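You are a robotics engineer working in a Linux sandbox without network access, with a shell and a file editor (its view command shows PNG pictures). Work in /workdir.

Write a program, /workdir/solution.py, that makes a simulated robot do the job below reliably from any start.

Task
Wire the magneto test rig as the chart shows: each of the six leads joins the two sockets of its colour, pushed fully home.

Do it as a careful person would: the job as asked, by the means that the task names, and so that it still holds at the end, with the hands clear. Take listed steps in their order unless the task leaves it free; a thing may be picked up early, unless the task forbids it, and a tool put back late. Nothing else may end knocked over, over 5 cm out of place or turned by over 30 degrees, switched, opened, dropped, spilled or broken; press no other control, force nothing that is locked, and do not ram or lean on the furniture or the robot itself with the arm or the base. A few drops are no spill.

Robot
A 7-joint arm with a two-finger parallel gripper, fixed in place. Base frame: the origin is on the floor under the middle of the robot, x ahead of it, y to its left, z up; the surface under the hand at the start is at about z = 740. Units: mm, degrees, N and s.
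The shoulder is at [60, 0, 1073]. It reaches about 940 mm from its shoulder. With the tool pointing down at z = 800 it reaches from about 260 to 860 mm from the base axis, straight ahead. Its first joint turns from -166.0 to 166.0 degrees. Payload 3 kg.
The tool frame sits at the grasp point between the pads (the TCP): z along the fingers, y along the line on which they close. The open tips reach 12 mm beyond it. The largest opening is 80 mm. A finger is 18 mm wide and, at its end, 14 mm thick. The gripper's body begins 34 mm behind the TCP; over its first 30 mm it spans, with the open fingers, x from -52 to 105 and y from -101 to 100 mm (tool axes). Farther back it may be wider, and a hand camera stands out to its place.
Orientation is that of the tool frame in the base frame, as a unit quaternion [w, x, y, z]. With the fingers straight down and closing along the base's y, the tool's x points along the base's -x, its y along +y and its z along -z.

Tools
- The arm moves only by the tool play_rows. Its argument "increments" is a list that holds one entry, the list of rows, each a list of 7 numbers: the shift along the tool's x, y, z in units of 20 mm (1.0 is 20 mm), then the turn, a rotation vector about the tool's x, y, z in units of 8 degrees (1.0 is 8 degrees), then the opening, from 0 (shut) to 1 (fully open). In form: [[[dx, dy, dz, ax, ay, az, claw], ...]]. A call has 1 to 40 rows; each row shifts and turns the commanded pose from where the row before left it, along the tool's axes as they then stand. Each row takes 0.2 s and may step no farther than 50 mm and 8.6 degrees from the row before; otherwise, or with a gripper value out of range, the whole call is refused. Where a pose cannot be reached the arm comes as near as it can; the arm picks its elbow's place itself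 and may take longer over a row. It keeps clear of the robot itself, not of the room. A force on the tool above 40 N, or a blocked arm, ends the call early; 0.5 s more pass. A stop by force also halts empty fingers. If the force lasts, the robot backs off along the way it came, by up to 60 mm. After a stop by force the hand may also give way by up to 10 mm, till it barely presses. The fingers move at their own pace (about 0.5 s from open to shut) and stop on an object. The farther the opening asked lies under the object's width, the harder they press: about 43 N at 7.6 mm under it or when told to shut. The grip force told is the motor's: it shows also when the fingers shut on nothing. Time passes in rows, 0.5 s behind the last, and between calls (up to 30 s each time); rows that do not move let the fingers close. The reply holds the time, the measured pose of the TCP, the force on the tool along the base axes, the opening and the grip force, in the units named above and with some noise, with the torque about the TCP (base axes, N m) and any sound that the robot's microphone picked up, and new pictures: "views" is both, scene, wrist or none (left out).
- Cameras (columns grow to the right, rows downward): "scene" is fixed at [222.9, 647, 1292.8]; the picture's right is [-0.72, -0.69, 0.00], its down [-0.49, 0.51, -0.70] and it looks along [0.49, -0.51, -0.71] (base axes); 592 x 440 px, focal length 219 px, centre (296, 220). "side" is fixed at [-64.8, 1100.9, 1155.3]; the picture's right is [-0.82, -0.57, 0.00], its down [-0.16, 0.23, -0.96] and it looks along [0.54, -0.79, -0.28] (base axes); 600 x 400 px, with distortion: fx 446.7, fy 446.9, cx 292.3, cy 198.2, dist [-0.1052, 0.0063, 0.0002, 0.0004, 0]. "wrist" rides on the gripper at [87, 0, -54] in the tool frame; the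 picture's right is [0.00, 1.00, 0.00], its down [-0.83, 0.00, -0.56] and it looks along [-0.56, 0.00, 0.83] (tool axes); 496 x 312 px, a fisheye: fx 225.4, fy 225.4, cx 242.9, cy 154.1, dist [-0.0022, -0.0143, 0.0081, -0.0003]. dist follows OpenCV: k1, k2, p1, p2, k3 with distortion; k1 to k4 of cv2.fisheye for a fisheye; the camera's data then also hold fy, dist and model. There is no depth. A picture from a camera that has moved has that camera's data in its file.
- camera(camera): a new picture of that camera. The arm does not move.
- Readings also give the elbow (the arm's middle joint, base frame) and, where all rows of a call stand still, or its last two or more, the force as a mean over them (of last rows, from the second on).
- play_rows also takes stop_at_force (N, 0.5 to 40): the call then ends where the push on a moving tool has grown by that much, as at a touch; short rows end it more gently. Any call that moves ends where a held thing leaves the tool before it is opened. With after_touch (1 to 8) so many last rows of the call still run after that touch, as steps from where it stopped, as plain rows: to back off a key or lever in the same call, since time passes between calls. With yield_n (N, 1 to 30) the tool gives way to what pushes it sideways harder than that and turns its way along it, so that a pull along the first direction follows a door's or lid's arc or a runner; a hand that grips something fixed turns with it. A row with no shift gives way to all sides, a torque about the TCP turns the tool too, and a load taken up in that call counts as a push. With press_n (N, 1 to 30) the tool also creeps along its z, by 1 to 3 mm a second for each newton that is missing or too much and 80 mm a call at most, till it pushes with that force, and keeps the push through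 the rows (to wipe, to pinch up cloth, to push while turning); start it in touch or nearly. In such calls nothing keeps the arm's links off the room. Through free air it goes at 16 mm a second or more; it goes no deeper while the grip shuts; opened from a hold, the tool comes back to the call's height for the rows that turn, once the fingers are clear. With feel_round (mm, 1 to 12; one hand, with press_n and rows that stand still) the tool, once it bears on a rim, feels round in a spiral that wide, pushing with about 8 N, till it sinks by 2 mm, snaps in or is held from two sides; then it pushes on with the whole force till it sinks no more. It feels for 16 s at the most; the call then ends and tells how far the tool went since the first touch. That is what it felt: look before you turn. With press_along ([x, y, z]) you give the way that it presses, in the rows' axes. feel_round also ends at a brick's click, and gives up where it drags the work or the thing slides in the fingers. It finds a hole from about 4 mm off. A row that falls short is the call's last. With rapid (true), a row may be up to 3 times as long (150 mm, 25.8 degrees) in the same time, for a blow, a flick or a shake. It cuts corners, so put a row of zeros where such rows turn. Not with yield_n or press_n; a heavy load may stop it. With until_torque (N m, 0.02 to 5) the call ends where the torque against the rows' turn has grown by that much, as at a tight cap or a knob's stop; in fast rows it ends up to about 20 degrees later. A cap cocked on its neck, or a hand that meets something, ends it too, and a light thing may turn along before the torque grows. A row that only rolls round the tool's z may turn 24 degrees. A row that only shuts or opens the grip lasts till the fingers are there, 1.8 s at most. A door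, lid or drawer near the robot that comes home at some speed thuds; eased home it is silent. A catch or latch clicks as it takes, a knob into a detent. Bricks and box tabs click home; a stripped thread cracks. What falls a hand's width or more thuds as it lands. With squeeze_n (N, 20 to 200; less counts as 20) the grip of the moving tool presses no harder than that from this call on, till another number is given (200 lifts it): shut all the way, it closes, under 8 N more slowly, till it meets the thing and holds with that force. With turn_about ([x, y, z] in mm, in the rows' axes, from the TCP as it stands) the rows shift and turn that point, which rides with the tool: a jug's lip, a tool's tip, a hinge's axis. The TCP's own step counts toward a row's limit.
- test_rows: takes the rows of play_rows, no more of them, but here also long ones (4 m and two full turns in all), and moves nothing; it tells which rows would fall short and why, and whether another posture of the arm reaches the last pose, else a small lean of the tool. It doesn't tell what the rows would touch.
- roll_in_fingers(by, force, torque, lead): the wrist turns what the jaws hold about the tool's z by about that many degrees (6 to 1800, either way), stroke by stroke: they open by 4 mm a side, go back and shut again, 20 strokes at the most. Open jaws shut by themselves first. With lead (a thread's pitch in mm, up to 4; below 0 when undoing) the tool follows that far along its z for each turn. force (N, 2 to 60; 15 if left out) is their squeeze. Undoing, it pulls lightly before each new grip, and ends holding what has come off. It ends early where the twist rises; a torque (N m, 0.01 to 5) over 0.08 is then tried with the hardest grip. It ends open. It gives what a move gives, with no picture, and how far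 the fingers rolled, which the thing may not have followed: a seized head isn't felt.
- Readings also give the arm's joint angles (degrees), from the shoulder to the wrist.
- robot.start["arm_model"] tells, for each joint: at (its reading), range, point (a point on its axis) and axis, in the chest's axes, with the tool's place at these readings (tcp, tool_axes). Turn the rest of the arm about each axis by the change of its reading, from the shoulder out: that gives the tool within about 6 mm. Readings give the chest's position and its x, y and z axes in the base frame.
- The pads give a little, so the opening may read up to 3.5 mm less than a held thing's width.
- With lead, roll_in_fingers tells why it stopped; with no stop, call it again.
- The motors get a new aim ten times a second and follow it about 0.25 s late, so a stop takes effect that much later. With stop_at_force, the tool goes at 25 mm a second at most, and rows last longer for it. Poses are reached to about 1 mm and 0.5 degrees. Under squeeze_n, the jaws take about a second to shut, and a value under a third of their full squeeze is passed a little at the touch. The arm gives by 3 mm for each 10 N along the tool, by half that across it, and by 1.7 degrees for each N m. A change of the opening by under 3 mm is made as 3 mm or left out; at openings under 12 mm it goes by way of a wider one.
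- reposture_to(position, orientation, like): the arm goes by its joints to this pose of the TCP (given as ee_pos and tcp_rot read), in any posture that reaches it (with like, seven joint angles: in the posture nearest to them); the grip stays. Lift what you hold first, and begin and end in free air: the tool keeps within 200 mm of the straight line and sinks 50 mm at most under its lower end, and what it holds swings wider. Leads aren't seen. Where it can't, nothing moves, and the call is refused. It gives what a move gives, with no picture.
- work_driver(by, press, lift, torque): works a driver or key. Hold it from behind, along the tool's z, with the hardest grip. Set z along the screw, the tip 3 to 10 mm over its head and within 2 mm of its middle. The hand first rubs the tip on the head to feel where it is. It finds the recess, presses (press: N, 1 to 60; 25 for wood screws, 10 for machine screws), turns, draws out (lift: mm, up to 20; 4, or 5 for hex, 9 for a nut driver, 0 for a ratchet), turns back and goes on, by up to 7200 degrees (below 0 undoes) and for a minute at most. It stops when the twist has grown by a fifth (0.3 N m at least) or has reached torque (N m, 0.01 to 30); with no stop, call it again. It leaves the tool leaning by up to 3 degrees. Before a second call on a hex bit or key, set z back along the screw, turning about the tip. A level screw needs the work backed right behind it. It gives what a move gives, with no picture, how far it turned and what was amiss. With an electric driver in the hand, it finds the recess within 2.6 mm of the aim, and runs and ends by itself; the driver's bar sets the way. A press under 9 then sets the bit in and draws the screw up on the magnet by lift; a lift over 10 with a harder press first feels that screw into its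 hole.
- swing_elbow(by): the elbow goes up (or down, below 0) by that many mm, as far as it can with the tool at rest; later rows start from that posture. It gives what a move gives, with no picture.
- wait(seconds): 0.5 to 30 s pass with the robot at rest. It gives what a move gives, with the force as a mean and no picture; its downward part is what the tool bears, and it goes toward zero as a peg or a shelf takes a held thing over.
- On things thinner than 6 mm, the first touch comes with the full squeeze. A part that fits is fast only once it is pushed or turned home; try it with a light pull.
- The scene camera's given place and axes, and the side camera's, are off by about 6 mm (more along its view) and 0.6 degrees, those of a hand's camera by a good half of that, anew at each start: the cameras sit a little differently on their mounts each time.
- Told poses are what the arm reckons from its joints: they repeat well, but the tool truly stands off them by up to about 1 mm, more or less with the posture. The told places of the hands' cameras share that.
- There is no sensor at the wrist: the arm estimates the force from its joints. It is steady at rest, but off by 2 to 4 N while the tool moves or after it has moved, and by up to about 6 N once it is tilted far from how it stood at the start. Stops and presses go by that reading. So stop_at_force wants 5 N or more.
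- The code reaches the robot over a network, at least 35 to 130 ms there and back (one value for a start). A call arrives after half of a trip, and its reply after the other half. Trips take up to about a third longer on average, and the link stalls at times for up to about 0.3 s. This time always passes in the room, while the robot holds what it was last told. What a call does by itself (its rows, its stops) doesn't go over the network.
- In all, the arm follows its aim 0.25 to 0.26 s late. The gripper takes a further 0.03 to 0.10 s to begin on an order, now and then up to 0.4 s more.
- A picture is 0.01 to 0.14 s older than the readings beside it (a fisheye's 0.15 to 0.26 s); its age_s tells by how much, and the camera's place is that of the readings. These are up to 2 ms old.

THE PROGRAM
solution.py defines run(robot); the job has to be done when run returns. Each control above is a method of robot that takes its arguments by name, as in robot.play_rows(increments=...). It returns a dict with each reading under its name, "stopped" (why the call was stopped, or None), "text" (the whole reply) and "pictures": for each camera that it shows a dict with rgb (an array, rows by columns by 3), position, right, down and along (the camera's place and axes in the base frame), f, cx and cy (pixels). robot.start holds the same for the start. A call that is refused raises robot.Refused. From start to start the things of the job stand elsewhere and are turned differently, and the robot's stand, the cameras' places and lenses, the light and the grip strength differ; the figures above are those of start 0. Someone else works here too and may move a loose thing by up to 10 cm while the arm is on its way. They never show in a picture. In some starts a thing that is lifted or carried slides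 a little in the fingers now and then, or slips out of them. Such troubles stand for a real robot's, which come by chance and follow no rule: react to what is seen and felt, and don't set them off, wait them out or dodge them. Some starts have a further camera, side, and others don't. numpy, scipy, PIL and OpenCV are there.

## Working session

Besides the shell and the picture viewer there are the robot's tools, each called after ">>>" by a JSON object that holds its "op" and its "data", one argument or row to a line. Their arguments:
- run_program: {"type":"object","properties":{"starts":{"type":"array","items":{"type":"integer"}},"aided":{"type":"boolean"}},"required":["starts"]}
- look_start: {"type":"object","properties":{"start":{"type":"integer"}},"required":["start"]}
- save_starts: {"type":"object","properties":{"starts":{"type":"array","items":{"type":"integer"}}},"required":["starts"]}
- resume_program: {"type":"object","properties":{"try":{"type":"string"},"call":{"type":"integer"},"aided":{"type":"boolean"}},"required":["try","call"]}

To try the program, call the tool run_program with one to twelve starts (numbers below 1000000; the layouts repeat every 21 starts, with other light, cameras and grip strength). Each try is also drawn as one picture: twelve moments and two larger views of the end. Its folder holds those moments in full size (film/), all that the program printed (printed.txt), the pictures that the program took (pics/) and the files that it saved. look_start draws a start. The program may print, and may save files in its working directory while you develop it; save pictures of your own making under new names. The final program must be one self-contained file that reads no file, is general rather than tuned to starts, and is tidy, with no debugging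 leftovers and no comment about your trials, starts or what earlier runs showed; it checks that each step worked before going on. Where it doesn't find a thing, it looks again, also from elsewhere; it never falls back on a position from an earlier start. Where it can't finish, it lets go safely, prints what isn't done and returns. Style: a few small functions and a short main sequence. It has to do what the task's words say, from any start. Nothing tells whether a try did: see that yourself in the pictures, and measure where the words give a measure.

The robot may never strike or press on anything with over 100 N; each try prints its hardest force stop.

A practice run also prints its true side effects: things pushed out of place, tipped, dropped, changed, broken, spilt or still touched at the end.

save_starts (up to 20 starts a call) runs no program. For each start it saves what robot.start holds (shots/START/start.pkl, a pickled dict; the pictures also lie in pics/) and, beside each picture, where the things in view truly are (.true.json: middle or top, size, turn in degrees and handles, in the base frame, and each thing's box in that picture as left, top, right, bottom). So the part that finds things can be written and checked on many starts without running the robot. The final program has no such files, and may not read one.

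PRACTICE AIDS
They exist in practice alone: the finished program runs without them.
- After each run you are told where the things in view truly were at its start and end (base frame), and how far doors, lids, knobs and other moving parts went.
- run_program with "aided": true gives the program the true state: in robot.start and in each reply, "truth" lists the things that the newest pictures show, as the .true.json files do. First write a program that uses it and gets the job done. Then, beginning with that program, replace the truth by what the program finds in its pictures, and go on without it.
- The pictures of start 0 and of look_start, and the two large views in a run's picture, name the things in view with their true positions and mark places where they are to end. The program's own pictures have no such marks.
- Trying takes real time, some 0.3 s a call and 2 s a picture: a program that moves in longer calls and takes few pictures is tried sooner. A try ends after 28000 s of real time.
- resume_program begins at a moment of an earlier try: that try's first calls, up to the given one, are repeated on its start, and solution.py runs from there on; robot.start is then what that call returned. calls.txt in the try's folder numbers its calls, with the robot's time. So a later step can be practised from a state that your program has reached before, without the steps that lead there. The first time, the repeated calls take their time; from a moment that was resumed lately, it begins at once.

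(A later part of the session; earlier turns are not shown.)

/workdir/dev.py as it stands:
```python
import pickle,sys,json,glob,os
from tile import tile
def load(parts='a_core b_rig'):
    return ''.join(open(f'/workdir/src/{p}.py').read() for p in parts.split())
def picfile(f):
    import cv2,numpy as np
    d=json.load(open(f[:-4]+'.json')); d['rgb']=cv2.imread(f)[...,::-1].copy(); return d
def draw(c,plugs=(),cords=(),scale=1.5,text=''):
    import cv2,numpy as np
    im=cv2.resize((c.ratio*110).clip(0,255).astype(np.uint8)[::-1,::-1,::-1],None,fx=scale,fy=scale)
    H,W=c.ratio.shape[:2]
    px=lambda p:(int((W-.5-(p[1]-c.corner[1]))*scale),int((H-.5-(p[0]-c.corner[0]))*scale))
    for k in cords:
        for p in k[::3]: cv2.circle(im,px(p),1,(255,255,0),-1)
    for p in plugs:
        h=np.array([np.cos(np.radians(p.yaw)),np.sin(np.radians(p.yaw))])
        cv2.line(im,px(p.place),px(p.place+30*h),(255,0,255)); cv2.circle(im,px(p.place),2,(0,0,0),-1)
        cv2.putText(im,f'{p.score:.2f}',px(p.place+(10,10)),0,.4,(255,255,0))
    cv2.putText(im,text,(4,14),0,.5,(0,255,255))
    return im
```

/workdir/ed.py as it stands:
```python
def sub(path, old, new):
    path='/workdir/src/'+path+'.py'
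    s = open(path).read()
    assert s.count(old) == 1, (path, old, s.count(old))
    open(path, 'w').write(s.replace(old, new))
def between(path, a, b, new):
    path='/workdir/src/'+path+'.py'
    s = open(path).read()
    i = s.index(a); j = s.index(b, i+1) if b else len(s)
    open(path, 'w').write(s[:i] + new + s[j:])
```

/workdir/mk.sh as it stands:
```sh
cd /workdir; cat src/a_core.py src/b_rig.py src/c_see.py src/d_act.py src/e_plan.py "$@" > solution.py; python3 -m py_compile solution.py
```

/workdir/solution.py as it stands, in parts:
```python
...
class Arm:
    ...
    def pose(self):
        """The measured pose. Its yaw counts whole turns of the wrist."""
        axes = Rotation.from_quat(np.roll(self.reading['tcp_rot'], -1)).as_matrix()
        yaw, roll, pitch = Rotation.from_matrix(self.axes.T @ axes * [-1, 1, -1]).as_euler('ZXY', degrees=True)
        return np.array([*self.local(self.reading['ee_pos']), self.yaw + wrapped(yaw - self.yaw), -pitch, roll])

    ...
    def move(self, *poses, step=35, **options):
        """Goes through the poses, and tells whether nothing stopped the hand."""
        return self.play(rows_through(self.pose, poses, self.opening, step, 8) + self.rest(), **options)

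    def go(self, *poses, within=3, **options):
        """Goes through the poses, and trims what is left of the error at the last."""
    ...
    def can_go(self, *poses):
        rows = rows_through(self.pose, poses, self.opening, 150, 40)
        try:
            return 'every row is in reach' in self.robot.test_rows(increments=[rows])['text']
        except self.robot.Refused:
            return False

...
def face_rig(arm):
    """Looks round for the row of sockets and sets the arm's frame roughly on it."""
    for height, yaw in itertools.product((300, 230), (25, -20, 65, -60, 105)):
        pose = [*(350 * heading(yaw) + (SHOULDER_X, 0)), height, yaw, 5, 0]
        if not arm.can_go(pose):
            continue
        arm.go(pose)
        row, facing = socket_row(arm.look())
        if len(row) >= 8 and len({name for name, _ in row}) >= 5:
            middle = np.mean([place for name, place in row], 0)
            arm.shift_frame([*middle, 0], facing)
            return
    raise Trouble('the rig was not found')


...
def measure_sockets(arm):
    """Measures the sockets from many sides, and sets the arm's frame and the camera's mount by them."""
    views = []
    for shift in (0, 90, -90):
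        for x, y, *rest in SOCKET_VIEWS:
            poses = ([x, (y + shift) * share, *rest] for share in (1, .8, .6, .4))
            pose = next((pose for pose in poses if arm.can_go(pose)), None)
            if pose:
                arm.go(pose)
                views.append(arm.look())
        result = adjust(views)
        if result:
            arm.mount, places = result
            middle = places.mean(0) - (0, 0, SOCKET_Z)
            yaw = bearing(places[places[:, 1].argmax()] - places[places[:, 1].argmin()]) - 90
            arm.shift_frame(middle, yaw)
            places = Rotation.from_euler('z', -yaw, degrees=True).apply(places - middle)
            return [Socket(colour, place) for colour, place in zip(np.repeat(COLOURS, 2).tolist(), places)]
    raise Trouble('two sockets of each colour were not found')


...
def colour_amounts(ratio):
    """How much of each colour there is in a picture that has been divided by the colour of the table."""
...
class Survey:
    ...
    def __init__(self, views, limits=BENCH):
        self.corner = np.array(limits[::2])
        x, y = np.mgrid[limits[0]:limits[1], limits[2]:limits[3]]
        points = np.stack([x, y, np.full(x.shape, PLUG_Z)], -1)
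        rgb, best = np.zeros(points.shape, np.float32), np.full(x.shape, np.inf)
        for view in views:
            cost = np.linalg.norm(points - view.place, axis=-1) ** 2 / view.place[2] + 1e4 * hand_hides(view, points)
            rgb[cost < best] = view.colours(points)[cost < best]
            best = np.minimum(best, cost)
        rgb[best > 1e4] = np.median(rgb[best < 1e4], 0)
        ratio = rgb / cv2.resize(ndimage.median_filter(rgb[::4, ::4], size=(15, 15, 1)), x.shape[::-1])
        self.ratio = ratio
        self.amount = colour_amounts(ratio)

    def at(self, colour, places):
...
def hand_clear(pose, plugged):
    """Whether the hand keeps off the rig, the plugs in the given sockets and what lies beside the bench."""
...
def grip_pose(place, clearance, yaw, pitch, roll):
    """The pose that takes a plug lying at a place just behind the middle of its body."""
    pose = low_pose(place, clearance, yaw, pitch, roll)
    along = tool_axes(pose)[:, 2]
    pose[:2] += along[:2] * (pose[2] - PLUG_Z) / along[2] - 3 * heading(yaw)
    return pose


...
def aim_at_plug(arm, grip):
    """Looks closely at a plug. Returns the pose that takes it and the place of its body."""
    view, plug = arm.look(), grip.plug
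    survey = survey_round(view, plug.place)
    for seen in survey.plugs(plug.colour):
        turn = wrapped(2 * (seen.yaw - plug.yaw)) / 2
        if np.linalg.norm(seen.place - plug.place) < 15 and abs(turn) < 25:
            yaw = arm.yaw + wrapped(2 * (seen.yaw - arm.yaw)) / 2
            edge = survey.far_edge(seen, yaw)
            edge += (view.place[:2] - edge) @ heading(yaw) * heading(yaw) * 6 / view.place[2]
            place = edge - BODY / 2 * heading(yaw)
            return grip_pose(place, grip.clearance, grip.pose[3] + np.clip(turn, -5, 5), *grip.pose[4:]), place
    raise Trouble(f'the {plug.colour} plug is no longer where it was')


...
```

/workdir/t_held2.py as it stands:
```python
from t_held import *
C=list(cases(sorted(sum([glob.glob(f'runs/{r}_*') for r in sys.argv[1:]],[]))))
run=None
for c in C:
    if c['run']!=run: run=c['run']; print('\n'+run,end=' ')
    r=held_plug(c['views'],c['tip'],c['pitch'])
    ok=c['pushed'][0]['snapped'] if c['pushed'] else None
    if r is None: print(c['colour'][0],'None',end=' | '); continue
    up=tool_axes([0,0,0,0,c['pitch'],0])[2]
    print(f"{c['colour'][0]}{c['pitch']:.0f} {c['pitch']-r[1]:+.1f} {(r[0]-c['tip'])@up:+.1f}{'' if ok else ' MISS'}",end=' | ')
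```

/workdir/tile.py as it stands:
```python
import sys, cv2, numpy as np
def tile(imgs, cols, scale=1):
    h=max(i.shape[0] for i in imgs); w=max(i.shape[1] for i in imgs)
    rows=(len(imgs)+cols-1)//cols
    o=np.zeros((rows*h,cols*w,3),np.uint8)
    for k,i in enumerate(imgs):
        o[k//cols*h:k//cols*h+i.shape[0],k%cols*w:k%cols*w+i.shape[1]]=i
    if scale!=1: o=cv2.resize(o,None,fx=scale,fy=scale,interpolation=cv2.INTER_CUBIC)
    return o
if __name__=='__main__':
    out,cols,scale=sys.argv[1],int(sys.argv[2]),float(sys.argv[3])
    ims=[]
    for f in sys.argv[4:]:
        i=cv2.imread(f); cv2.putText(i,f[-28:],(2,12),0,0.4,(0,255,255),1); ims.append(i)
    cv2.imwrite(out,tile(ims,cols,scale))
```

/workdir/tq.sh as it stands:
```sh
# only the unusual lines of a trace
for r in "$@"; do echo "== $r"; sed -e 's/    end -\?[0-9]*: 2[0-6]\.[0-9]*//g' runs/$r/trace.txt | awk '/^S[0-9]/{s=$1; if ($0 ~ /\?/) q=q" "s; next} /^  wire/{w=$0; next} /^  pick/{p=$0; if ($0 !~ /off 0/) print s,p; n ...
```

>>> {"op": "run_program", "data": {
  "starts": [63,65,66,67,68,69,70,71,72,73,74,75]
}}

```text
start 63: the program ran to its end; ended at 1072 s after 725 calls; force stops 0; side effects: none; picture: runs/036_start63/film.png
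truly, at the start (base frame, mm): orange lead middle [533.0, 577.0, 742.0]; orange plug middle [541.0, 742.0, 746.0], turned 20.0 degrees; orange plug middle [524.0, 412.0, 746.0], turned 32.0 degrees; blue lead middle [457.0, 466.0, 742.0]; blue plug middle [411.0, 625.0, 746.0], turned 179.0 degrees; blue plug middle [503.0, 308.0, 746.0], turned -179.0 degrees; red lead middle [331.0, 422.0, 742.0]; red plug middle [366.0, 583.0, 746.0], turned 6.0 degrees; red plug middle [296.0, 261.0, 746.0], turned 13.0 degrees; yellow lead middle [366.0, 28.0, 742.0]; yellow plug middle [346.0, 192.0, 746.0], turned 172.0 degrees; yellow plug middle [386.0, -136.0, 746.0], turned 173.0 degrees; green lead middle [391.0, 205.0, 744.0]; green plug middle [379.0, 369.0, 746.0], turned -166.0 degrees; green plug middle [422.0, 44.0, 746.0], turned -76.0 degrees; white lead middle [416.0, 122.0, 744.0]
truly, at the end (base frame, mm): orange lead middle [506.0, 584.0, 760.0]; orange plug middle [566.0, 572.0, 785.0], turned -152.0 degrees; orange plug middle [566.0, 665.0, 785.0], turned 116.0 degrees; blue lead middle [489.0, 439.0, 766.0]; blue plug middle [566.0, 520.0, 785.0], turned -36.0 degrees; blue plug middle [566.0, 346.0, 785.0], turned -102.0 degrees; red lead middle [479.0, 440.0, 764.0]; red plug middle [566.0, 398.0, 785.0], turned 74.0 degrees; red plug middle [566.0, 468.0, 785.0], turned -117.0 degrees; yellow lead middle [487.0, 215.0, 771.0]; yellow plug middle [566.0, 294.0, 785.0], turned -77.0 degrees; yellow plug middle [566.0, 120.0, 785.0], turned -102.0 degrees; green lead middle [481.0, 215.0, 763.0]; green plug middle [566.0, 172.0, 785.0], turned -56.0 degrees; green plug middle [566.0, 242.0, 785.0], turned 106.0 degrees; white lead middle [479.0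, 30.0, 763.0]
All six leads are wired.

start 65: the program ran to its end; ended at 1035 s after 699 calls; force stops 0; side effects: none; picture: runs/036_start65/film.png
truly, at the start (base frame, mm): orange lead middle [510.0, 545.0, 743.0]; orange plug middle [539.0, 707.0, 746.0], turned 85.0 degrees; orange plug middle [491.0, 381.0, 746.0], turned 70.0 degrees; blue lead middle [473.0, 488.0, 742.0]; blue plug middle [535.0, 640.0, 746.0], turned 123.0 degrees; blue plug middle [410.0, 335.0, 746.0], turned 143.0 degrees; red lead middle [331.0, 569.0, 742.0]; red plug middle [334.0, 733.0, 746.0], turned 17.0 degrees; red plug middle [329.0, 404.0, 746.0], turned 24.0 degrees; yellow lead middle [443.0, -92.0, 742.0]; yellow plug middle [419.0, 72.0, 746.0], turned 174.0 degrees; yellow plug middle [467.0, -255.0, 746.0], turned 175.0 degrees; green lead middle [346.0, 56.0, 742.0]; green plug middle [385.0, 216.0, 746.0], turned 18.0 degrees; green plug middle [307.0, -105.0, 746.0], turned 12.0 degrees; white lead middle [504.0, 110.0, 742.0]
truly, at the end (base frame, mm): orange lead middle [504.0, 535.0, 760.0]; orange plug middle [566.0, 522.0, 785.0], turned -91.0 degrees; orange plug middle [566.0, 615.0, 785.0], turned 110.0 degrees; blue lead middle [490.0, 389.0, 765.0]; blue plug middle [566.0, 470.0, 785.0], turned -108.0 degrees; blue plug middle [566.0, 296.0, 785.0], turned -115.0 degrees; red lead middle [479.0, 389.0, 763.0]; red plug middle [566.0, 348.0, 785.0], turned 82.0 degrees; red plug middle [566.0, 418.0, 785.0], turned 158.0 degrees; yellow lead middle [490.0, 164.0, 763.0]; yellow plug middle [566.0, 70.0, 785.0], turned 46.0 degrees; yellow plug middle [566.0, 244.0, 785.0], turned 106.0 degrees; green lead middle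 [479.0, 163.0, 764.0]; green plug middle [566.0, 122.0, 785.0], turned 70.0 degrees; green plug middle [566.0, 192.0, 785.0], turned 100.0 degrees; white lead middle [480.0, -20.0, 763.0]
All six leads are wired.

start 66: the program ran to its end; ended at 1171 s after 800 calls; force stops 3, the hardest at 46 N; side effects: none; picture: runs/036_start66/film.png
truly, at the start (base frame, mm): orange lead middle [518.0, 402.0, 742.0]; orange plug middle [538.0, 565.0, 746.0], turned 16.0 degrees; orange plug middle [499.0, 238.0, 746.0], turned 28.0 degrees; blue lead middle [450.0, 475.0, 742.0]; blue plug middle [485.0, 636.0, 746.0], turned 150.0 degrees; blue plug middle [415.0, 314.0, 746.0], turned 152.0 degrees; red lead middle [344.0, 558.0, 742.0]; red plug middle [382.0, 718.0, 746.0], turned 5.0 degrees; red plug middle [306.0, 397.0, 746.0], turned 12.0 degrees; yellow lead middle [339.0, 94.0, 742.0]; yellow plug middle [316.0, 257.0, 746.0], turned 173.0 degrees; yellow plug middle [361.0, -69.0, 746.0], turned 174.0 degrees; green lead middle [380.0, 57.0, 742.0]; green plug middle [352.0, 219.0, 746.0], turned 41.0 degrees; green plug middle [409.0, -106.0, 746.0], turned 36.0 degrees; white lead middle [513.0, -33.0, 742.0]
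truly, at the end (base frame, mm): orange lead middle [506.0, 535.0, 759.0]; orange plug middle [566.0, 522.0, 785.0], turned -133.0 degrees; orange plug middle [566.0, 615.0, 785.0], turned 102.0 degrees; blue lead middle [490.0, 387.0, 762.0]; blue plug middle [566.0, 296.0, 785.0], turned 76.0 degrees; blue plug middle [566.0, 470.0, 785.0], turned 37.0 degrees; red lead middle [479.0, 389.0, 763.0]; red plug middle [566.0, 348.0, 785.0], turned -7.0 degrees; red plug middle [566.0, 418.0, 785.0], turned 63.0 degrees; yellow lead middle [487.0, 163.0, 769.0]; yellow plug middle [566.0, 70.0, 785.0], turned 71.0 degrees; yellow plug middle [566.0, 244.0, 785.0], turned 147.0 degrees; green lead middle [479.0, 163.0, 763.0]; green plug middle [566.0, 192.0, 785.0], turned -137.0 degrees; green plug middle [566.0, 122.0, 785.0], turned -152.0 degrees; white lead middle [480.0, -19.0, 762.0]
Trying again: the blue plug did not go in.
Trying again: another lead came up with the blue one.
All six leads are wired.

start 67: the program ran to its end; ended at 1020 s after 694 calls; force stops 0; side effects: none; picture: runs/036_start67/film.png
truly, at the start (base frame, mm): orange lead middle [561.0, 504.0, 742.0]; orange plug middle [574.0, 668.0, 746.0], turned 18.0 degrees; orange plug middle [548.0, 339.0, 746.0], turned 30.0 degrees; blue lead middle [508.0, 505.0, 742.0]; blue plug middle [523.0, 669.0, 746.0], turned 157.0 degrees; blue plug middle [492.0, 340.0, 746.0], turned 159.0 degrees; red lead middle [393.0, 559.0, 742.0]; red plug middle [425.0, 720.0, 746.0], turned 7.0 degrees; red plug middle [361.0, 397.0, 746.0], turned 14.0 degrees; yellow lead middle [503.0, -32.0, 742.0]; yellow plug middle [548.0, 127.0, 746.0], turned 149.0 degrees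; yellow plug middle [457.0, -190.0, 746.0], turned 150.0 degrees; green lead middle [416.0, 113.0, 742.0]; green plug middle [375.0, 273.0, 746.0], turned 46.0 degrees; green plug middle [457.0, -47.0, 746.0], turned 40.0 degrees; white lead middle [569.0, 99.0, 742.0]
truly, at the end (base frame, mm): orange lead middle [557.0, 534.0, 759.0]; orange plug middle [616.0, 522.0, 785.0], turned -18.0 degrees; orange plug middle [616.0, 615.0, 785.0], turned 100.0 degrees; blue lead middle [539.0, 389.0, 764.0]; blue plug middle [616.0, 296.0, 785.0], turned 7.0 degrees; blue plug middle [616.0, 470.0, 785.0], turned 87.0 degrees; red lead middle [529.0, 389.0, 763.0]; red plug middle [616.0, 348.0, 785.0], turned -11.0 degrees; red plug middle [616.0, 418.0, 785.0], turned 90.0 degrees; yellow lead middle [539.0, 163.0, 765.0]; yellow plug middle [616.0, 244.0, 785.0], turned -68.0 degrees; yellow plug middle [616.0, 70.0, 785.0], turned -42.0 degrees; green lead middle [529.0, 163.0, 763.0]; green plug middle [616.0, 122.0, 785.0], turned -71.0 degrees; green plug middle [616.0, 192.0, 785.0], turned 179.0 degrees; white lead middle [530.0, -20.0, 763.0]
All six leads are wired.

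start 68: the program ran to its end; ended at 985 s after 673 calls; force stops 1, the hardest at 47 N; side effects: none; picture: runs/036_start68/film.png
truly, at the start (base frame, mm): orange lead middle [740.0, 17.0, 742.0]; orange plug middle [835.0, 151.0, 746.0], turned -78.0 degrees; orange plug middle [649.0, -121.0, 746.0], turned -68.0 degrees; blue lead middle [752.0, 36.0, 744.0]; blue plug middle [902.0, 105.0, 746.0], turned -30.0 degrees; blue plug middle [596.0, -15.0, 746.0], turned 111.0 degrees; red lead middle [615.0, 65.0, 742.0]; red plug middle [709.0, 201.0, 746.0], turned -17.0 degrees; red plug middle [521.0, -71.0, 746.0], turned -9.0 degrees; yellow lead middle [338.0, -369.0, 744.0]; yellow plug middle [429.0, -232.0, 746.0], turned -69.0 degrees; yellow plug middle [251.0, -510.0, 746.0], turned -122.0 degrees; green lead middle [357.0, -396.0, 742.0]; green plug middle [471.0, -280.0, 746.0], turned 141.0 degrees; green plug middle [218.0, -479.0, 746.0], turned -96.0 degrees; white lead middle [492.0, -292.0, 742.0]
truly, at the end (base frame, mm): orange lead middle [807.0, 18.0, 760.0]; orange plug middle [906.0, 35.0, 785.0], turned -123.0 degrees; orange plug middle [840.0, -31.0, 785.0], turned -86.0 degrees; blue lead middle [691.0, -71.0, 765.0]; blue plug middle [803.0, -68.0, 785.0], turned -71.0 degrees; blue plug middle [680.0, -191.0, 785.0], turned 163.0 degrees; red lead middle [684.0, -63.0, 764.0]; red plug middle [717.0, -154.0, 785.0], turned -43.0 degrees; red plug middle [767.0, -105.0, 785.0], turned 6.0 degrees; yellow lead middle [533.0, -230.0, 765.0]; yellow plug middle [520.0, -351.0, 785.0], turned 111.0 degrees; yellow plug middle [643.0, -228.0, 785.0], turned 52.0 degrees; green lead middle [524.0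, -224.0, 764.0]; green plug middle [557.0, -314.0, 785.0], turned 113.0 degrees; green plug middle [607.0, -264.0, 785.0], turned 60.0 degrees; white lead middle [396.0, -353.0, 763.0]
All six leads are wired.

start 69: the program ran to its end; ended at 957 s after 665 calls; force stops 1, the hardest at 43 N; side effects: none; picture: runs/036_start69/film.png
truly, at the start (base frame, mm): orange lead middle [554.0, 457.0, 742.0]; orange plug middle [568.0, 621.0, 746.0], turned 18.0 degrees; orange plug middle [540.0, 292.0, 746.0], turned 30.0 degrees; blue lead middle [458.0, 492.0, 742.0]; blue plug middle [454.0, 657.0, 746.0], turned 164.0 degrees; blue plug middle [462.0, 327.0, 746.0], turned 125.0 degrees; red lead middle [463.0, 404.0, 744.0]; red plug middle [479.0, 569.0, 746.0], turned 95.0 degrees; red plug middle [468.0, 239.0, 746.0], turned 121.0 degrees; yellow lead middle [350.0, -19.0, 742.0]; yellow plug middle [350.0, 146.0, 746.0], turned 166.0 degrees; yellow plug middle [351.0, -184.0, 746.0], turned 167.0 degrees; green lead middle [411.0, 89.0, 742.0]; green plug middle [363.0, 247.0, 746.0], turned 48.0 degrees; green plug middle [459.0, -69.0, 746.0], turned 43.0 degrees; white lead middle [584.0, -73.0, 742.0]
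truly, at the end (base frame, mm): orange lead middle [553.0, 485.0, 761.0]; orange plug middle [616.0, 472.0, 785.0], turned 174.0 degrees; orange plug middle [616.0, 565.0, 785.0], turned -157.0 degrees; blue lead middle [538.0, 340.0, 767.0]; blue plug middle [616.0, 246.0, 785.0], turned -38.0 degrees; blue plug middle [616.0, 420.0, 785.0], turned 165.0 degrees; red lead middle [527.0, 335.0, 765.0]; red plug middle [616.0, 298.0, 785.0], turned 77.0 degrees; red plug middle [616.0, 368.0, 785.0], turned 13.0 degrees; yellow lead middle [538.0, 114.0, 770.0]; yellow plug middle [616.0, 20.0, 785.0], turned -166.0 degrees; yellow plug middle [616.0, 194.0, 785.0], turned 89.0 degrees; green lead middle [528.0, 113.0, 763.0]; green plug middle [616.0, 142.0, 785.0], turned -49.0 degrees; green plug middle [616.0, 72.0, 785.0], turned -151.0 degrees; white lead middle [530.0, -68.0, 763.0]
All six leads are wired.

start 70: the program ran to its end; ended at 1001 s after 677 calls; force stops 0; side effects: none; picture: runs/036_start70/film.png
truly, at the start (base frame, mm): orange lead middle [328.0, 517.0, 743.0]; orange plug middle [258.0, 666.0, 746.0], turned -106.0 degrees; orange plug middle [388.0, 364.0, 746.0], turned -73.0 degrees; blue lead middle [340.0, 515.0, 744.0]; blue plug middle [190.0, 580.0, 746.0], turned -68.0 degrees; blue plug middle [466.0, 417.0, 746.0], turned 58.0 degrees; red lead middle [351.0, 413.0, 742.0]; red plug middle [225.0, 519.0, 746.0], turned -17.0 degrees; red plug middle [478.0, 307.0, 746.0], turned 3.0 degrees; yellow lead middle [545.0, 52.0, 744.0]; yellow plug middle [469.0, 197.0, 746.0], turned -101.0 degrees; yellow plug middle [647.0, -77.0, 746.0], turned 73.0 degrees; green lead middle [534.0, 98.0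, 742.0]; green plug middle [388.0, 172.0, 746.0], turned 40.0 degrees; green plug middle [680.0, 26.0, 746.0], turned 10.0 degrees; white lead middle [670.0, 222.0, 742.0]
truly, at the end (base frame, mm): orange lead middle [287.0, 534.0, 764.0]; orange plug middle [319.0, 623.0, 785.0], turned 35.0 degrees; orange plug middle [385.0, 557.0, 785.0], turned 139.0 degrees; blue lead middle [424.0, 408.0, 766.0]; blue plug middle [544.0, 397.0, 785.0], turned -5.0 degrees; blue plug middle [421.0, 520.0, 785.0], turned 140.0 degrees; red lead middle [417.0, 400.0, 764.0]; red plug middle [508.0, 434.0, 785.0], turned 90.0 degrees; red plug middle [458.0, 484.0, 785.0], turned 145.0 degrees; yellow lead middle [583.0, 248.0, 770.0]; yellow plug middle [581.0, 361.0, 785.0], turned 8.0 degrees; yellow plug middle [704.0, 238.0, 785.0], turned -44.0 degrees; green lead middle [577.0, 242.0, 763.0]; green plug middle [668.0, 274.0, 785.0], turned 97.0 degrees; green plug middle [618.0, 324.0, 785.0], turned -57.0 degrees; white lead middle [707.0, 114.0, 763.0]
All six leads are wired.

start 71: the program ran to its end; ended at 896 s after 618 calls; force stops 1, the hardest at 45 N; side effects: none; picture: runs/036_start71/film.png
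truly, at the start (base frame, mm): orange lead middle [425.0, 537.0, 742.0]; orange plug middle [408.0, 701.0, 746.0], turned 29.0 degrees; orange plug middle [443.0, 373.0, 746.0], turned 41.0 degrees; blue lead middle [346.0, 485.0, 744.0]; blue plug middle [368.0, 646.0, 746.0], turned -127.0 degrees; blue plug middle [345.0, 319.0, 746.0], turned -8.0 degrees; red lead middle [341.0, 547.0, 742.0]; red plug middle [291.0, 704.0, 746.0], turned 16.0 degrees; red plug middle [389.0, 390.0, 746.0], turned 24.0 degrees; yellow lead middle [318.0, -54.0, 744.0]; yellow plug middle [377.0, 100.0, 746.0], turned -111.0 degrees; yellow plug middle [259.0, -208.0, 746.0], turned 147.0 degrees; green lead middle [418.0, 66.0, 742.0]; green plug middle [375.0, 225.0, 746.0], turned 73.0 degrees; green plug middle [461.0, -93.0, 746.0], turned 50.0 degrees; white lead middle [338.0, 83.0, 742.0]
truly, at the end (base frame, mm): orange lead middle [458.0, 534.0, 761.0]; orange plug middle [516.0, 615.0, 785.0], turned -57.0 degrees; orange plug middle [516.0, 522.0, 785.0], turned 54.0 degrees; blue lead middle [439.0, 389.0, 766.0]; blue plug middle [516.0, 296.0, 785.0], turned 71.0 degrees; blue plug middle [516.0, 470.0, 785.0], turned 120.0 degrees; red lead middle [428.0, 389.0, 763.0]; red plug middle [516.0, 348.0, 785.0], turned -87.0 degrees; red plug middle [516.0, 418.0, 785.0], turned 159.0 degrees; yellow lead middle [437.0, 162.0, 769.0]; yellow plug middle [516.0, 70.0, 785.0], turned -11.0 degrees; yellow plug middle [516.0, 244.0, 785.0], turned 58.0 degrees; green lead middle [430.0, 163.0, 763.0]; green plug middle [516.0, 122.0, 785.0], turned 68.0 degrees; green plug middle [516.0, 192.0, 785.0], turned 101.0 degrees; white lead middle [430.0, -19.0, 764.0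]
All six leads are wired.

start 72: the program ran to its end; ended at 931 s after 667 calls; force stops 1, the hardest at 40 N; side effects: none; picture: runs/036_start72/film.png
truly, at the start (base frame, mm): orange lead middle [522.0, 545.0, 742.0]; orange plug middle [499.0, 708.0, 746.0], turned 31.0 degrees; orange plug middle [546.0, 382.0, 746.0], turned 43.0 degrees; blue lead middle [409.0, 500.0, 742.0]; blue plug middle [396.0, 664.0, 746.0], turned 167.0 degrees; blue plug middle [422.0, 335.0, 746.0], turned 169.0 degrees; red lead middle [323.0, 447.0, 742.0]; red plug middle [310.0, 611.0, 746.0], turned 23.0 degrees; red plug middle [337.0, 282.0, 746.0], turned 30.0 degrees; yellow lead middle [428.0, -50.0, 742.0]; yellow plug middle [478.0, 107.0, 746.0], turned 77.0 degrees; yellow plug middle [381.0, -209.0, 746.0], turned 76.0 degrees; green lead middle [425.0, 62.0, 744.0]; green plug middle [416.0, 227.0, 746.0], turned 172.0 degrees; green plug middle [439.0, -102.0, 746.0], turned -82.0 degrees; white lead middle [487.0, 21.0, 742.0]
truly, at the end (base frame, mm): orange lead middle [505.0, 534.0, 762.0]; orange plug middle [566.0, 615.0, 785.0], turned -73.0 degrees; orange plug middle [566.0, 522.0, 785.0], turned 34.0 degrees; blue lead middle [489.0, 389.0, 766.0]; blue plug middle [566.0, 296.0, 785.0], turned -63.0 degrees; blue plug middle [566.0, 470.0, 785.0], turned -67.0 degrees; red lead middle [479.0, 389.0, 764.0]; red plug middle [566.0, 348.0, 785.0], turned -63.0 degrees; red plug middle [566.0, 418.0, 785.0], turned 85.0 degrees; yellow lead middle [488.0, 164.0, 770.0]; yellow plug middle [566.0, 70.0, 785.0], turned 64.0 degrees; yellow plug middle [566.0, 244.0, 785.0], turned 134.0 degrees; green lead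 middle [479.0, 162.0, 763.0]; green plug middle [566.0, 122.0, 785.0], turned 51.0 degrees; green plug middle [566.0, 192.0, 785.0], turned 155.0 degrees; white lead middle [480.0, -18.0, 763.0]
Trying again: something lies beside the white lead.
All six leads are wired.

start 73: the program ran to its end; ended at 906 s after 621 calls; force stops 0; side effects: none; picture: runs/036_start73/film.png
truly, at the start (base frame, mm): orange lead middle [463.0, 443.0, 742.0]; orange plug middle [475.0, 606.0, 746.0], turned -170.0 degrees; orange plug middle [418.0, 286.0, 746.0], turned -31.0 degrees; blue lead middle [412.0, 448.0, 744.0]; blue plug middle [361.0, 605.0, 746.0], turned 89.0 degrees; blue plug middle [472.0, 294.0, 746.0], turned -67.0 degrees; red lead middle [325.0, 530.0, 742.0]; red plug middle [369.0, 689.0, 746.0], turned 64.0 degrees; red plug middle [284.0, 370.0, 746.0], turned 78.0 degrees; yellow lead middle [308.0, 88.0, 742.0]; yellow plug middle [293.0, 253.0, 746.0], turned 171.0 degrees; yellow plug middle [324.0, -76.0, 746.0], turned 172.0 degrees; green lead middle [413.0, -89.0, 742.0]; green plug middle [452.0, 71.0, 746.0], turned 18.0 degrees; green plug middle [374.0, -249.0, 746.0], turned 12.0 degrees; white lead middle [371.0, 63.0, 742.0]
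truly, at the end (base frame, mm): orange lead middle [455.0, 483.0, 761.0]; orange plug middle [516.0, 472.0, 785.0], turned -95.0 degrees; orange plug middle [516.0, 565.0, 785.0], turned 109.0 degrees; blue lead middle [437.0, 338.0, 768.0]; blue plug middle [516.0, 246.0, 785.0], turned -21.0 degrees; blue plug middle [516.0, 420.0, 785.0], turned 75.0 degrees; red lead middle [430.0, 340.0, 762.0]; red plug middle [516.0, 368.0, 785.0], turned -37.0 degrees; red plug middle [516.0, 298.0, 785.0], turned -150.0 degrees; yellow lead middle [437.0, 112.0, 769.0]; yellow plug middle [516.0, 20.0, 785.0], turned 44.0 degrees; yellow plug middle [516.0, 194.0, 785.0], turned 153.0 degrees; green lead middle [429.0, 114.0, 763.0]; green plug middle [516.0, 142.0, 785.0], turned -24.0 degrees; green plug middle [516.0, 72.0, 785.0], turned -134.0 degrees; white lead middle [430.0, -69.0, 765.0]
All six leads are wired.

start 74: the program ran to its end; ended at 1086 s after 743 calls; force stops 0; side effects: none; picture: runs/036_start74/film.png
truly, at the start (base frame, mm): orange lead middle [491.0, 444.0, 742.0]; orange plug middle [494.0, 609.0, 746.0], turned 22.0 degrees; orange plug middle [490.0, 279.0, 746.0], turned 34.0 degrees; blue lead middle [450.0, 446.0, 742.0]; blue plug middle [442.0, 611.0, 746.0], turned 165.0 degrees; blue plug middle [458.0, 282.0, 746.0], turned 167.0 degrees; red lead middle [398.0, 538.0, 742.0]; red plug middle [413.0, 702.0, 746.0], turned 12.0 degrees; red plug middle [382.0, 373.0, 746.0], turned 20.0 degrees; yellow lead middle [405.0, -76.0, 744.0]; yellow plug middle [467.0, 75.0, 746.0], turned -120.0 degrees; yellow plug middle [370.0, -237.0, 746.0], turned 40.0 degrees; green lead middle [349.0, 30.0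, 742.0]; green plug middle [371.0, 194.0, 746.0], turned 24.0 degrees; green plug middle [326.0, -133.0, 746.0], turned 18.0 degrees; white lead middle [430.0, -11.0, 742.0]
truly, at the end (base frame, mm): orange lead middle [430.0, 525.0, 764.0]; orange plug middle [516.0, 472.0, 785.0], turned -85.0 degrees; orange plug middle [516.0, 565.0, 785.0], turned 98.0 degrees; blue lead middle [479.0, 317.0, 765.0]; blue plug middle [516.0, 420.0, 785.0], turned -43.0 degrees; blue plug middle [516.0, 246.0, 785.0], turned 59.0 degrees; red lead middle [429.0, 338.0, 763.0]; red plug middle [516.0, 298.0, 785.0], turned -82.0 degrees; red plug middle [516.0, 368.0, 785.0], turned 53.0 degrees; yellow lead middle [440.0, 112.0, 764.0]; yellow plug middle [516.0, 20.0, 785.0], turned 48.0 degrees; yellow plug middle [516.0, 194.0, 785.0], turned 82.0 degrees; green lead middle [428.0, 112.0, 765.0]; green plug middle [516.0, 142.0, 785.0], turned -57.0 degrees; green plug middle [516.0, 72.0, 785.0], turned -5.0 degrees; white lead middle [430.0, -68.0, 764.0]
All six leads are wired.

start 75: the program ran to its end; ended at 968 s after 653 calls; force stops 0; side effects: none; picture: runs/036_start75/film.png
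truly, at the start (base frame, mm): orange lead middle [644.0, 76.0, 742.0]; orange plug middle [773.0, 178.0, 746.0], turned -29.0 degrees; orange plug middle [514.0, -27.0, 746.0], turned -17.0 degrees; blue lead middle [704.0, 173.0, 742.0]; blue plug middle [816.0, 294.0, 746.0], turned 120.0 degrees; blue plug middle [592.0, 52.0, 746.0], turned 122.0 degrees; red lead middle [590.0, 186.0, 742.0]; red plug middle [679.0, 324.0, 746.0], turned -15.0 degrees; red plug middle [500.0, 47.0, 746.0], turned -8.0 degrees; yellow lead middle [236.0, -235.0, 742.0]; yellow plug middle [315.0, -91.0, 746.0], turned 137.0 degrees; yellow plug middle [157.0, -380.0, 746.0], turned 138.0 degrees; green lead middle [355.0, -295.0, 742.0]; green plug middle [479.0, -186.0, 746.0], turned -105.0 degrees; green plug middle [230.0, -403.0, 746.0], turned -72.0 degrees; white lead middle [434.0, -186.0, 742.0]
truly, at the end (base frame, mm): orange lead middle [735.0, 90.0, 763.0]; orange plug middle [835.0, 106.0, 785.0], turned -27.0 degrees; orange plug middle [769.0, 40.0, 785.0], turned -30.0 degrees; blue lead middle [621.0, 0.0, 764.0]; blue plug middle [610.0, -120.0, 785.0], turned -103.0 degrees; blue plug middle [733.0, 3.0, 785.0], turned 45.0 degrees; red lead middle [614.0, 8.0, 764.0]; red plug middle [646.0, -83.0, 785.0], turned -107.0 degrees; red plug middle [696.0, -34.0, 785.0], turned 36.0 degrees; yellow lead middle [461.0, -158.0, 770.0]; yellow plug middle [450.0, -280.0, 785.0], turned 70.0 degrees; yellow plug middle [573.0, -157.0, 785.0], turned 57.0 degrees; green lead middle [452.0, -153.0, 763.0]; green plug middle [536.0, -194.0, 785.0], turned -114.0 degrees; green plug middle [486.0, -243.0, 785.0], turned 137.0 degrees; white lead middle [326.0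, -282.0, 763.0]
All six leads are wired.
```

```bash
cd /workdir && python3 t_held2.py 036 | tr '|' '\n' | grep -c MISS; sh tq.sh 036_start66 036_start68 036_start69 036_start71 036_start72 036_start74; cat runs/036_*/trace.txt | grep -o "end -\?[0-9]*: [0-9.]*" | awk '{print $3}' | sort -n | uniq -c | tr '\n' ';'
```

```text
6
== 036_start66
cal [574.9 270.4 740.8] [ 0.07  3.6   2.7  -0.16 -0.43 -0.2 ] 9 views
S0   rake [-57 27 15 0 12 0] [-160 27 14 0 5 0]
S4   wire blue 200 roll 0.0   pick blue [-180 248 15 96 10 0] clr 1.5 off 0 cost 0
S4      [-24 200 53 0 6 -0]  | stop gap 11.1 F [-2 -0 -2]
S4   feel [-23.1   0.   12.7]
S4      [-22 200 54 -0 5 0]  | stopped in row 3: it sank and bears agai gap 11.1 F [0 2 -1]
S4      [-26 198 52 2 8 1]  | stopped in row 3: it sank and bears agai gap 11.1 F [-2 1 -1]
S4      [-25 200 52 0 6 0]  | stopped in row 3: it sank and bears agai gap 11.1 F [-2 0 -1]
S4   !! push_home the blue plug did not go in
S5   wire blue 200 roll 0.0   pick blue [-151 203 18 15 10 0] clr 4.5 off 0 cost 26
S5     caught
S5   !! pick another lead came up with the blue one
S6   shift to [-150 210 15 121 10 0]
S7   wire blue 200 roll 0.0   pick blue [-156 216 16 77 20 0] clr 1.5 off 0 cost 9
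S7      [-22 200 56 0 20 -1]  | stop gap 11.1 F [-2 2 -2]
S7      [-21 200 55 0 15 -0]  | LIMIT at 46 N gap 10.9 F [-4 -1 2]
S7      [-22 200 53 -0 24 -0]  | LIMIT at 44 N gap 11.1 F [-4 -1 4]
S7      [-16 200 55 0 10 -0] snap | LIMIT at 46 N gap 11.1 F [-5 0 0]
S13   wire yellow -26 roll 0.0   pick yellow [-188 23 15 104 10 0] clr 1.5 off 0 cost 0
S13   tilt 6.8 rise 2.4
S15   wire red 148 roll 0.0   pick red [-204 293 15 108 10 0] clr 1.5 off 0 cost 0
S15 check_all True 1169
low score: 
== 036_start68
cal [ 668.8 -215.3  740.8] [-1.33  1.32  6.41  0.48 -0.1   0.24] 18 views
S5   wire green -148 roll 0.0   pick green [-185 -301 15 -100 10 0] clr 1.5 off 0 cost 0
S5      [-22 -149 53 0 9 -0]  | stop gap 10.9 F [-2 4 -2]
S5      [-17 -149 55 0 5 0] snap | LIMIT at 47 N gap 10.9 F [-5 6 1]
S11   wire red 148 roll 0.0   pick red [-199 296 15 108 10 0] clr 1.5 off 0 cost 0
S11 check_all True 983
low score:  S7 S8 S10
== 036_start69
cal [625.  220.7 739.6] [ 1.96 -1.97 -0.65 -0.08  0.02  0.3 ] 9 views
S0   rake [-69 131 15 0 12 0] [-160 131 14 0 5 0]
S1   wire white -345 roll -0.0 slant -66   pick white [-30 -449 17 -97 10 5] clr 1.5 off 0 cost 6
S1   tilt 2.1 rise 2.4
S1     end -345: 27.0
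S9   wire orange 346 roll 0.0 slant 58   pick orange [-163 82 18 -92 10 0] clr 4.5 off 0 cost 48
S9   tilt 4.5 rise 2.2
S12   wire red 148 roll 0.0   pick red [-202 303 15 100 10 0] clr 1.5 off 0 cost 0
S12   push_again [-0 -26 45] 26.0
S12      [-18 -26 54 0 9 -0]  | LIMIT at 43 N gap 11.2 F [-5 -3 3]
S12 check_all True 955
low score: 
== 036_start71
cal [525.9 269.  740.9] [-0.87  0.66  3.7  -0.24 -0.2  -0.12] 9 views
S6   wire red 78 roll 0.0 slant -62   pick red [-233 425 15 104 10 0] clr 1.5 off 0 cost 0
S6      [-20 78 54 0 9 0]  | stop gap 11.0 F [2 -2 0]
S6      [-17 78 56 0 5 -0] snap | LIMIT at 45 N gap 11.0 F [-5 -3 4]
S11   wire white -252 roll 0.0   pick white [-194 -127 15 100 10 0] clr 1.5 off 0 cost 6
S11 check_all True 892
low score: 
== 036_start72
cal [575.1 269.7 740.1] [ 0.24 -2.55  1.13 -0.12 -0.06  0.04] 9 views
S2   wire orange 345 roll 0.0 slant 62   pick orange [-76 429 17 96 10 -5] clr 1.5 off 0 cost 20
S2   tilt 3.3 rise 3.2
S8   wire white -345 roll -0.0 slant -62   pick white [-100 -404 15 -79 10 0] clr 1.5 off 0 cost 6
S8      [-99 -405 27 -83 10 -0]  | LIMIT at 40 N gap 24.4 F [1 1 1]
S8   !! pick something lies beside the white lead
S12   wire white -252 roll 0.0   pick white [-222 -135 15 116 10 0] clr 1.5 off 0 cost 0
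S12 check_all True 929
low score: 
== 036_start74
cal [524.2 219.  740.6] [ 2.72  0.1  -4.3   0.23 -0.28  0.21] 9 views
S0   rake [-62 -334 15 0 12 0] [-160 -334 14 0 5 0]
S1   rake [-69 332 15 0 12 0] [-160 332 14 0 5 0]
S2   rake [-18 330 16 0 28 0] [-160 330 14 0 5 0]
S2      [-17 330 19 0 28 0]  | stop gap 0.0 F [0 -2 2]
S3   rake [-24 136 16 0 28 0] [-160 136 14 0 5 0]
S15   wire red 148 roll 0.0   pick red [-210 290 15 112 10 0] clr 1.5 off 0 cost 0
S15 check_all True 1084
low score: 
      1 ;      2 22.25;      2 23.0;      1 23.25;      3 23.5;      7 23.75;     12 24.0;     26 24.25;     30 24.5;     35 24.75;     48 25.0;     44 25.25;     40 25.5;     12 25.75;     13 26.0;      6 26.25;      5 26.5;      3 26.75;      1 27.0;
```

View /workdir/runs/036_start74/film.png

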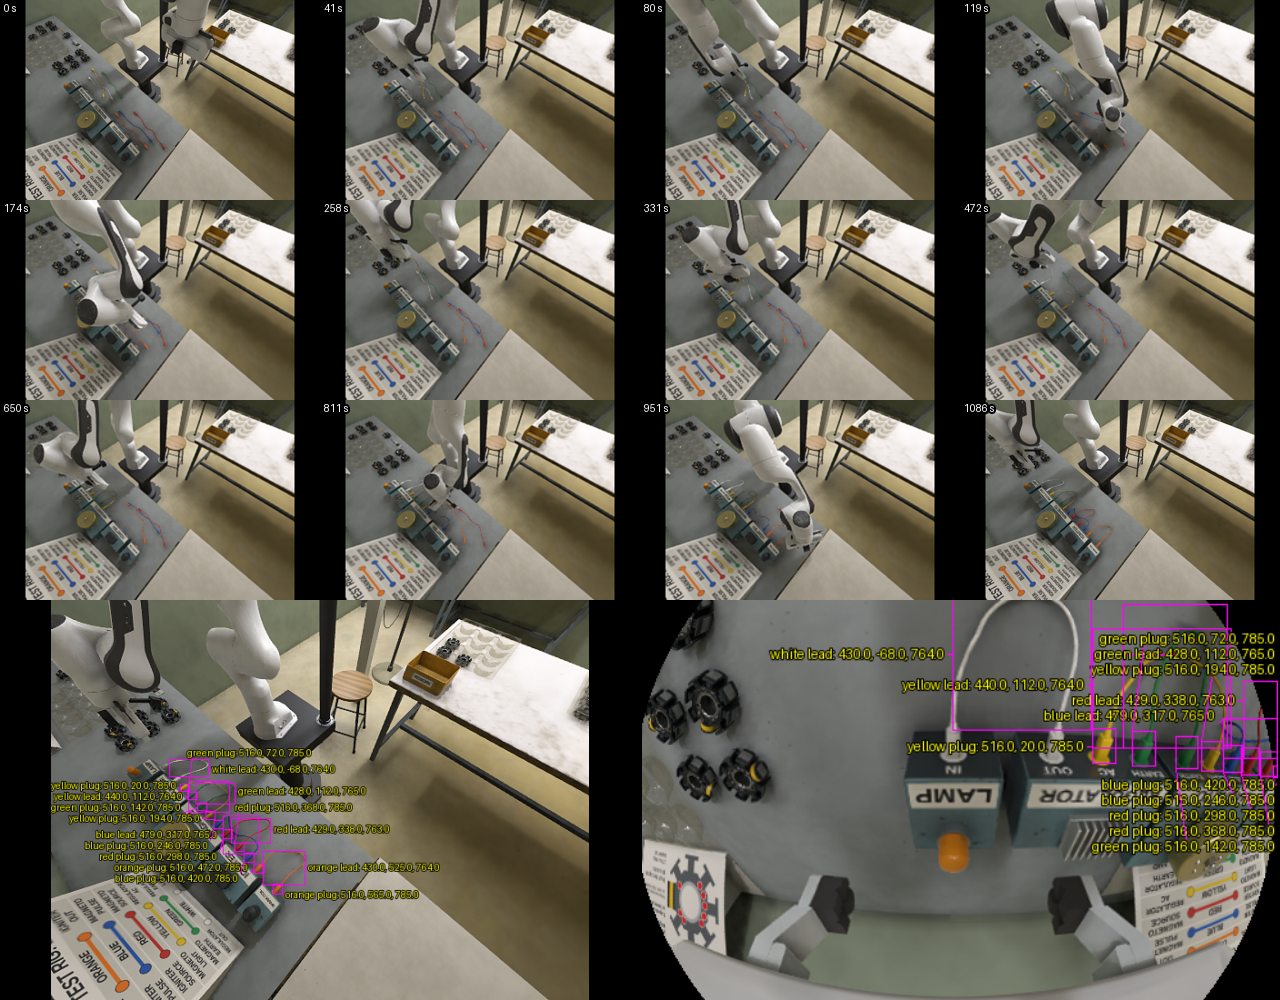

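```bash
cd /workdir && cat > t_depth.py <<'E'
import glob,re,sys
for d in sorted(sum([glob.glob(f'runs/{r}_*') for r in sys.argv[1:]],[])):
    try: T=open(d+'/trace.txt').read()
    except: continue
    for blk in T.split('  wire ')[1:]:
        blk=re.split(r'    end |\nS\d',blk)[0]
        ev=[]
        for l in blk.split('\n'):
            m=re.match(r'\s+\[(-?\d+) (-?\d+) (-?\d+) (-?\d+) (-?\d+) (-?\d+)\] (\S*) \| (.*) gap ([\d.]+)',l)
            if m and int(m[3])>40 and int(m[1])>-60: ev.append(f"{m[1]}/{m[5]}{'S' if m[7] else ''}{'f' if 'row' in m[8] or 'feel' in m[8] else ''}{'L'+m[8][9:11] if 'LIMIT' in m[8] else ''}{'n' if m[8]=='None' else ''}{'' if float(m[9])>10 else ' g'+m[9]}")
            elif 'feel' in l: ev.append('FEEL')
            elif '!!' in l: ev.append('!!')
            elif 'push_again' in l: ev.append('AGAIN')
        if ev and 'S' not in ev[0] and ev[0]!='!!': print(d[5:],blk.split('\n')[0][:11],' '.join(ev))
E
python3 t_depth.py 018 026 027 030 031 036 | sort -k4,4n | cut -c1-150
```

```text
026_start21 white -345  -35/19 FEEL -19/19Sf
018_start9 orange 346  -34/10 -22/9f -12/4Sn
027_start40 green -148  -34/19 FEEL -28/19f -26/13L41 -26/24 -19/9 AGAIN -13/9S
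031_start62 orange 345  -34/26 FEEL -29/27f -29/21L44 -20/31SL46
018_start1 white -345  -33/10 -16/4Sf -16/4L43 AGAIN -20/9L43
031_start42 white -252  -33/8 FEEL -18/8Sf
031_start42 white -345  -33/19 FEEL -19/19Sf
031_start42 green -148  -32/10 FEEL -18/9Sf
031_start45 green -148  -32/11 FEEL -18/10Sf
031_start61 white -252  -32/9 FEEL -17/9Sf
031_start62 orange 345  -32/20 FEEL -22/18f -22/15L41 -23/23L46 -21/10L40 !!
031_start62 yellow -200 -32/8 FEEL -21/8f -16/2SL40
031_start64 white -252  -32/10 FEEL -19/9Sf
030_start42 white -345  -31/9 FEEL -27/10f -26/4L46 -26/14L43 -25/-1L40 !!
031_start59 orange 252  -31/10 FEEL -17/10Sf
031_start62 white -345  -31/9 FEEL -21/8f -15/3SL41
031_start64 white -345  -31/11 FEEL -17/10Sf
026_start32 white -252  -30/10 FEEL -14/8Sf
031_start51 white -252  -30/4 FEEL -20/4f -14/-1S
031_start56 orange 252  -30/8 FEEL -16/8Sf
031_start57 orange 345  -30/8 FEEL -22/7f -11/3Sn
031_start51 orange 345  -29/9 FEEL -17/8Sf
031_start55 white -252  -29/9 FEEL -20/8f -13/2S
031_start55 yellow -200 -28/6 FEEL -21/6f -12/-0S
036_start75 green -148  -28/11 FEEL -22/10f -21/5 -11/16S
027_start45 yellow -200 -27/9 FEEL -27/10f -29/11L43 !! -31/10 -31/11
018_start10 white -252  -26/9 -25/5L40 -24/-1L42 AGAIN
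027_start42 white -345  -26/9 FEEL -28/10f -18/1Sf
031_start62 orange 345  -26/25 -26/19L44 -26/29L51 -24/15L44 !!
031_start56 orange 344  -25/1 FEEL -24/-0f -26/1f -21/-4f -20/-1L44 -20/6L44 -15/-1SL41
030_start45 orange 345  -24/19 -22/15L43 -23/24L46 -20/9L43 AGAIN -18/9SL41
026_start18 orange 345  -23/20 -20/14Sn
027_start45 orange 345  -23/20 -19/14S
018_start8 yellow -200 -22/10 -16/4Sn
027_start44 white -252  -22/10 -10/4Sn
036_start68 green -148  -22/9 -17/5SL47
030_start51 green -148  -21/10 -15/4S
031_start59 green -148  -21/11 -17/6SL43
027_start40 white -252  -20/9 -16/4S
036_start65 white -252  -20/10 AGAIN -10/9Sn
018_start1 white -252  -19/8L40 -16/4S
018_start10 white -344  -19/9 -14/5S
030_start42 green -148  -18/0 AGAIN -15/9SL42
031_start57 white -345  -18/2 -12/-1Sn
018_start10 blue 26 rol -22/10 -21/4L43 -17/-1L40 -19/13 AGAIN -12/9Sn
018_start10 blue 26 rol -29/20 -28/14L43 -27/9L44 -27/24L40 !!
018_start10 green -78 r -32/10 -26/7f -15/4 AGAIN -17/9SL41
018_start6 blue 26 rol -22/9 -16/4SL42
026_start18 blue 200 ro -33/10 FEEL -12/5Sf
026_start18 red 148 rol -32/10 FEEL -27/8f -11/4Sn
027_start40 green -78 r -33/9 FEEL -28/8f -24/4 -19/14L63 -21/-2L41 !!
027_start45 red 78 roll -35/20 FEEL -24/15f -18/14SL43
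027_start46 blue 200 ro -33/19 FEEL -27/17f -11/14SL40
030_start46 blue 26 rol -34/20 FEEL -20/19Sf
031_start42 green -78 r -20/1 -15/-1S
031_start55 green -78 r -18/12 AGAIN -18/9SL42
031_start56 green -78 r -31/5 FEEL -24/6f -22/-1L41 -23/9L46 -15/-1SL43
031_start61 green -78 r -32/9 FEEL -18/8Sf
031_start62 green -78 r -33/6 FEEL -21/7f -17/-0S
036_start66 blue 200 ro -22/20 -21/15L46 -22/24L44 -16/10SL46
036_start66 blue 200 ro -24/6 FEEL -22/5f -26/8f -25/6f !!
036_start71 red 78 roll -20/9 -17/5SL45
```

```bash
cd /workdir && grep -n "def load" -A4 dev.py && python3 - <<'E'
from ed import *
sub('c_see','''        ratio = rgb / cv2.resize(ndimage.median_filter(rgb[::4, ::4], size=(15, 15, 1)), x.shape[::-1])
        self.ratio = ratio
        self.amount = colour_amounts(ratio)
''','''        table = cv2.resize(ndimage.median_filter(rgb[::4, ::4], size=(15, 15, 1)), x.shape[::-1])
        self.amount = colour_amounts(rgb / table)
''')
sub('d_act','''            return grip_pose(place, grip.clearance, grip.pose[3] + np.clip(turn, -5, 5), *grip.pose[4:]), place
''','''            turned, planned = (grip_pose(place, grip.clearance, grip.pose[3] + extra, *grip.pose[4:])
                               for extra in (np.clip(turn, -5, 5), 0))
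            return turned if hand_clear(turned, []) else planned, place
''')
sub('b_rig','''        if not arm.can_go(pose):
            continue
        arm.go(pose)
        row,''','''        if not (arm.can_go(pose) and arm.move(pose)):
            continue
        row,''')
sub('b_rig','''            if pose:
                arm.go(pose)
                views''','''            if pose and arm.move(pose):
                views''')
E
sh mk.sh; python3 -m pyflakes solution.py 2>&1 | head; awk 'length>120{print FILENAME": "FNR": "length}' src/[a-e]_*.py; python3 - <<'E'
import ast,re
s=open('/workdir/solution.py').read(); t=ast.parse(s)
names=[n.name for n in ast.walk(t) if isinstance(n,(ast.FunctionDef,ast.ClassDef))]+[x.id for n in t.body if isinstance(n,ast.Assign) for x in ast.walk(n.targets[0]) if isinstance(x,ast.Name)]
print([n for n in names if len(re.findall(r'\b'+n+r'\b',s))<2])
print(sorted(((n.end_lineno-n.lineno+1,n.name) for n in ast.walk(t) if isinstance(n,ast.FunctionDef)),reverse=True)[:8], len(s.split('\n')))
E
```

```text
3:def load(parts='a_core b_rig'):
4-    return ''.join(open(f'/workdir/src/{p}.py').read() for p in parts.split())
5-def picfile(f):
6-    import cv2,numpy as np
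7-    d=json.load(open(f[:-4]+'.json')); d['rgb']=cv2.imread(f)[...,::-1].copy(); return d
python3.13: No module named pyflakes
src/a_core.py: 171: 121
src/e_plan.py: 164: 124
src/e_plan.py: 225: 123
src/e_plan.py: 272: 128
src/e_plan.py: 331: 126
[]
[(21, 'run'), (20, 'push_home'), (20, 'adjust'), (18, 'pick'), (18, 'measure_sockets'), (18, 'held_plug'), (17, 'take_stock'), (17, 'push_again')] 1206
```

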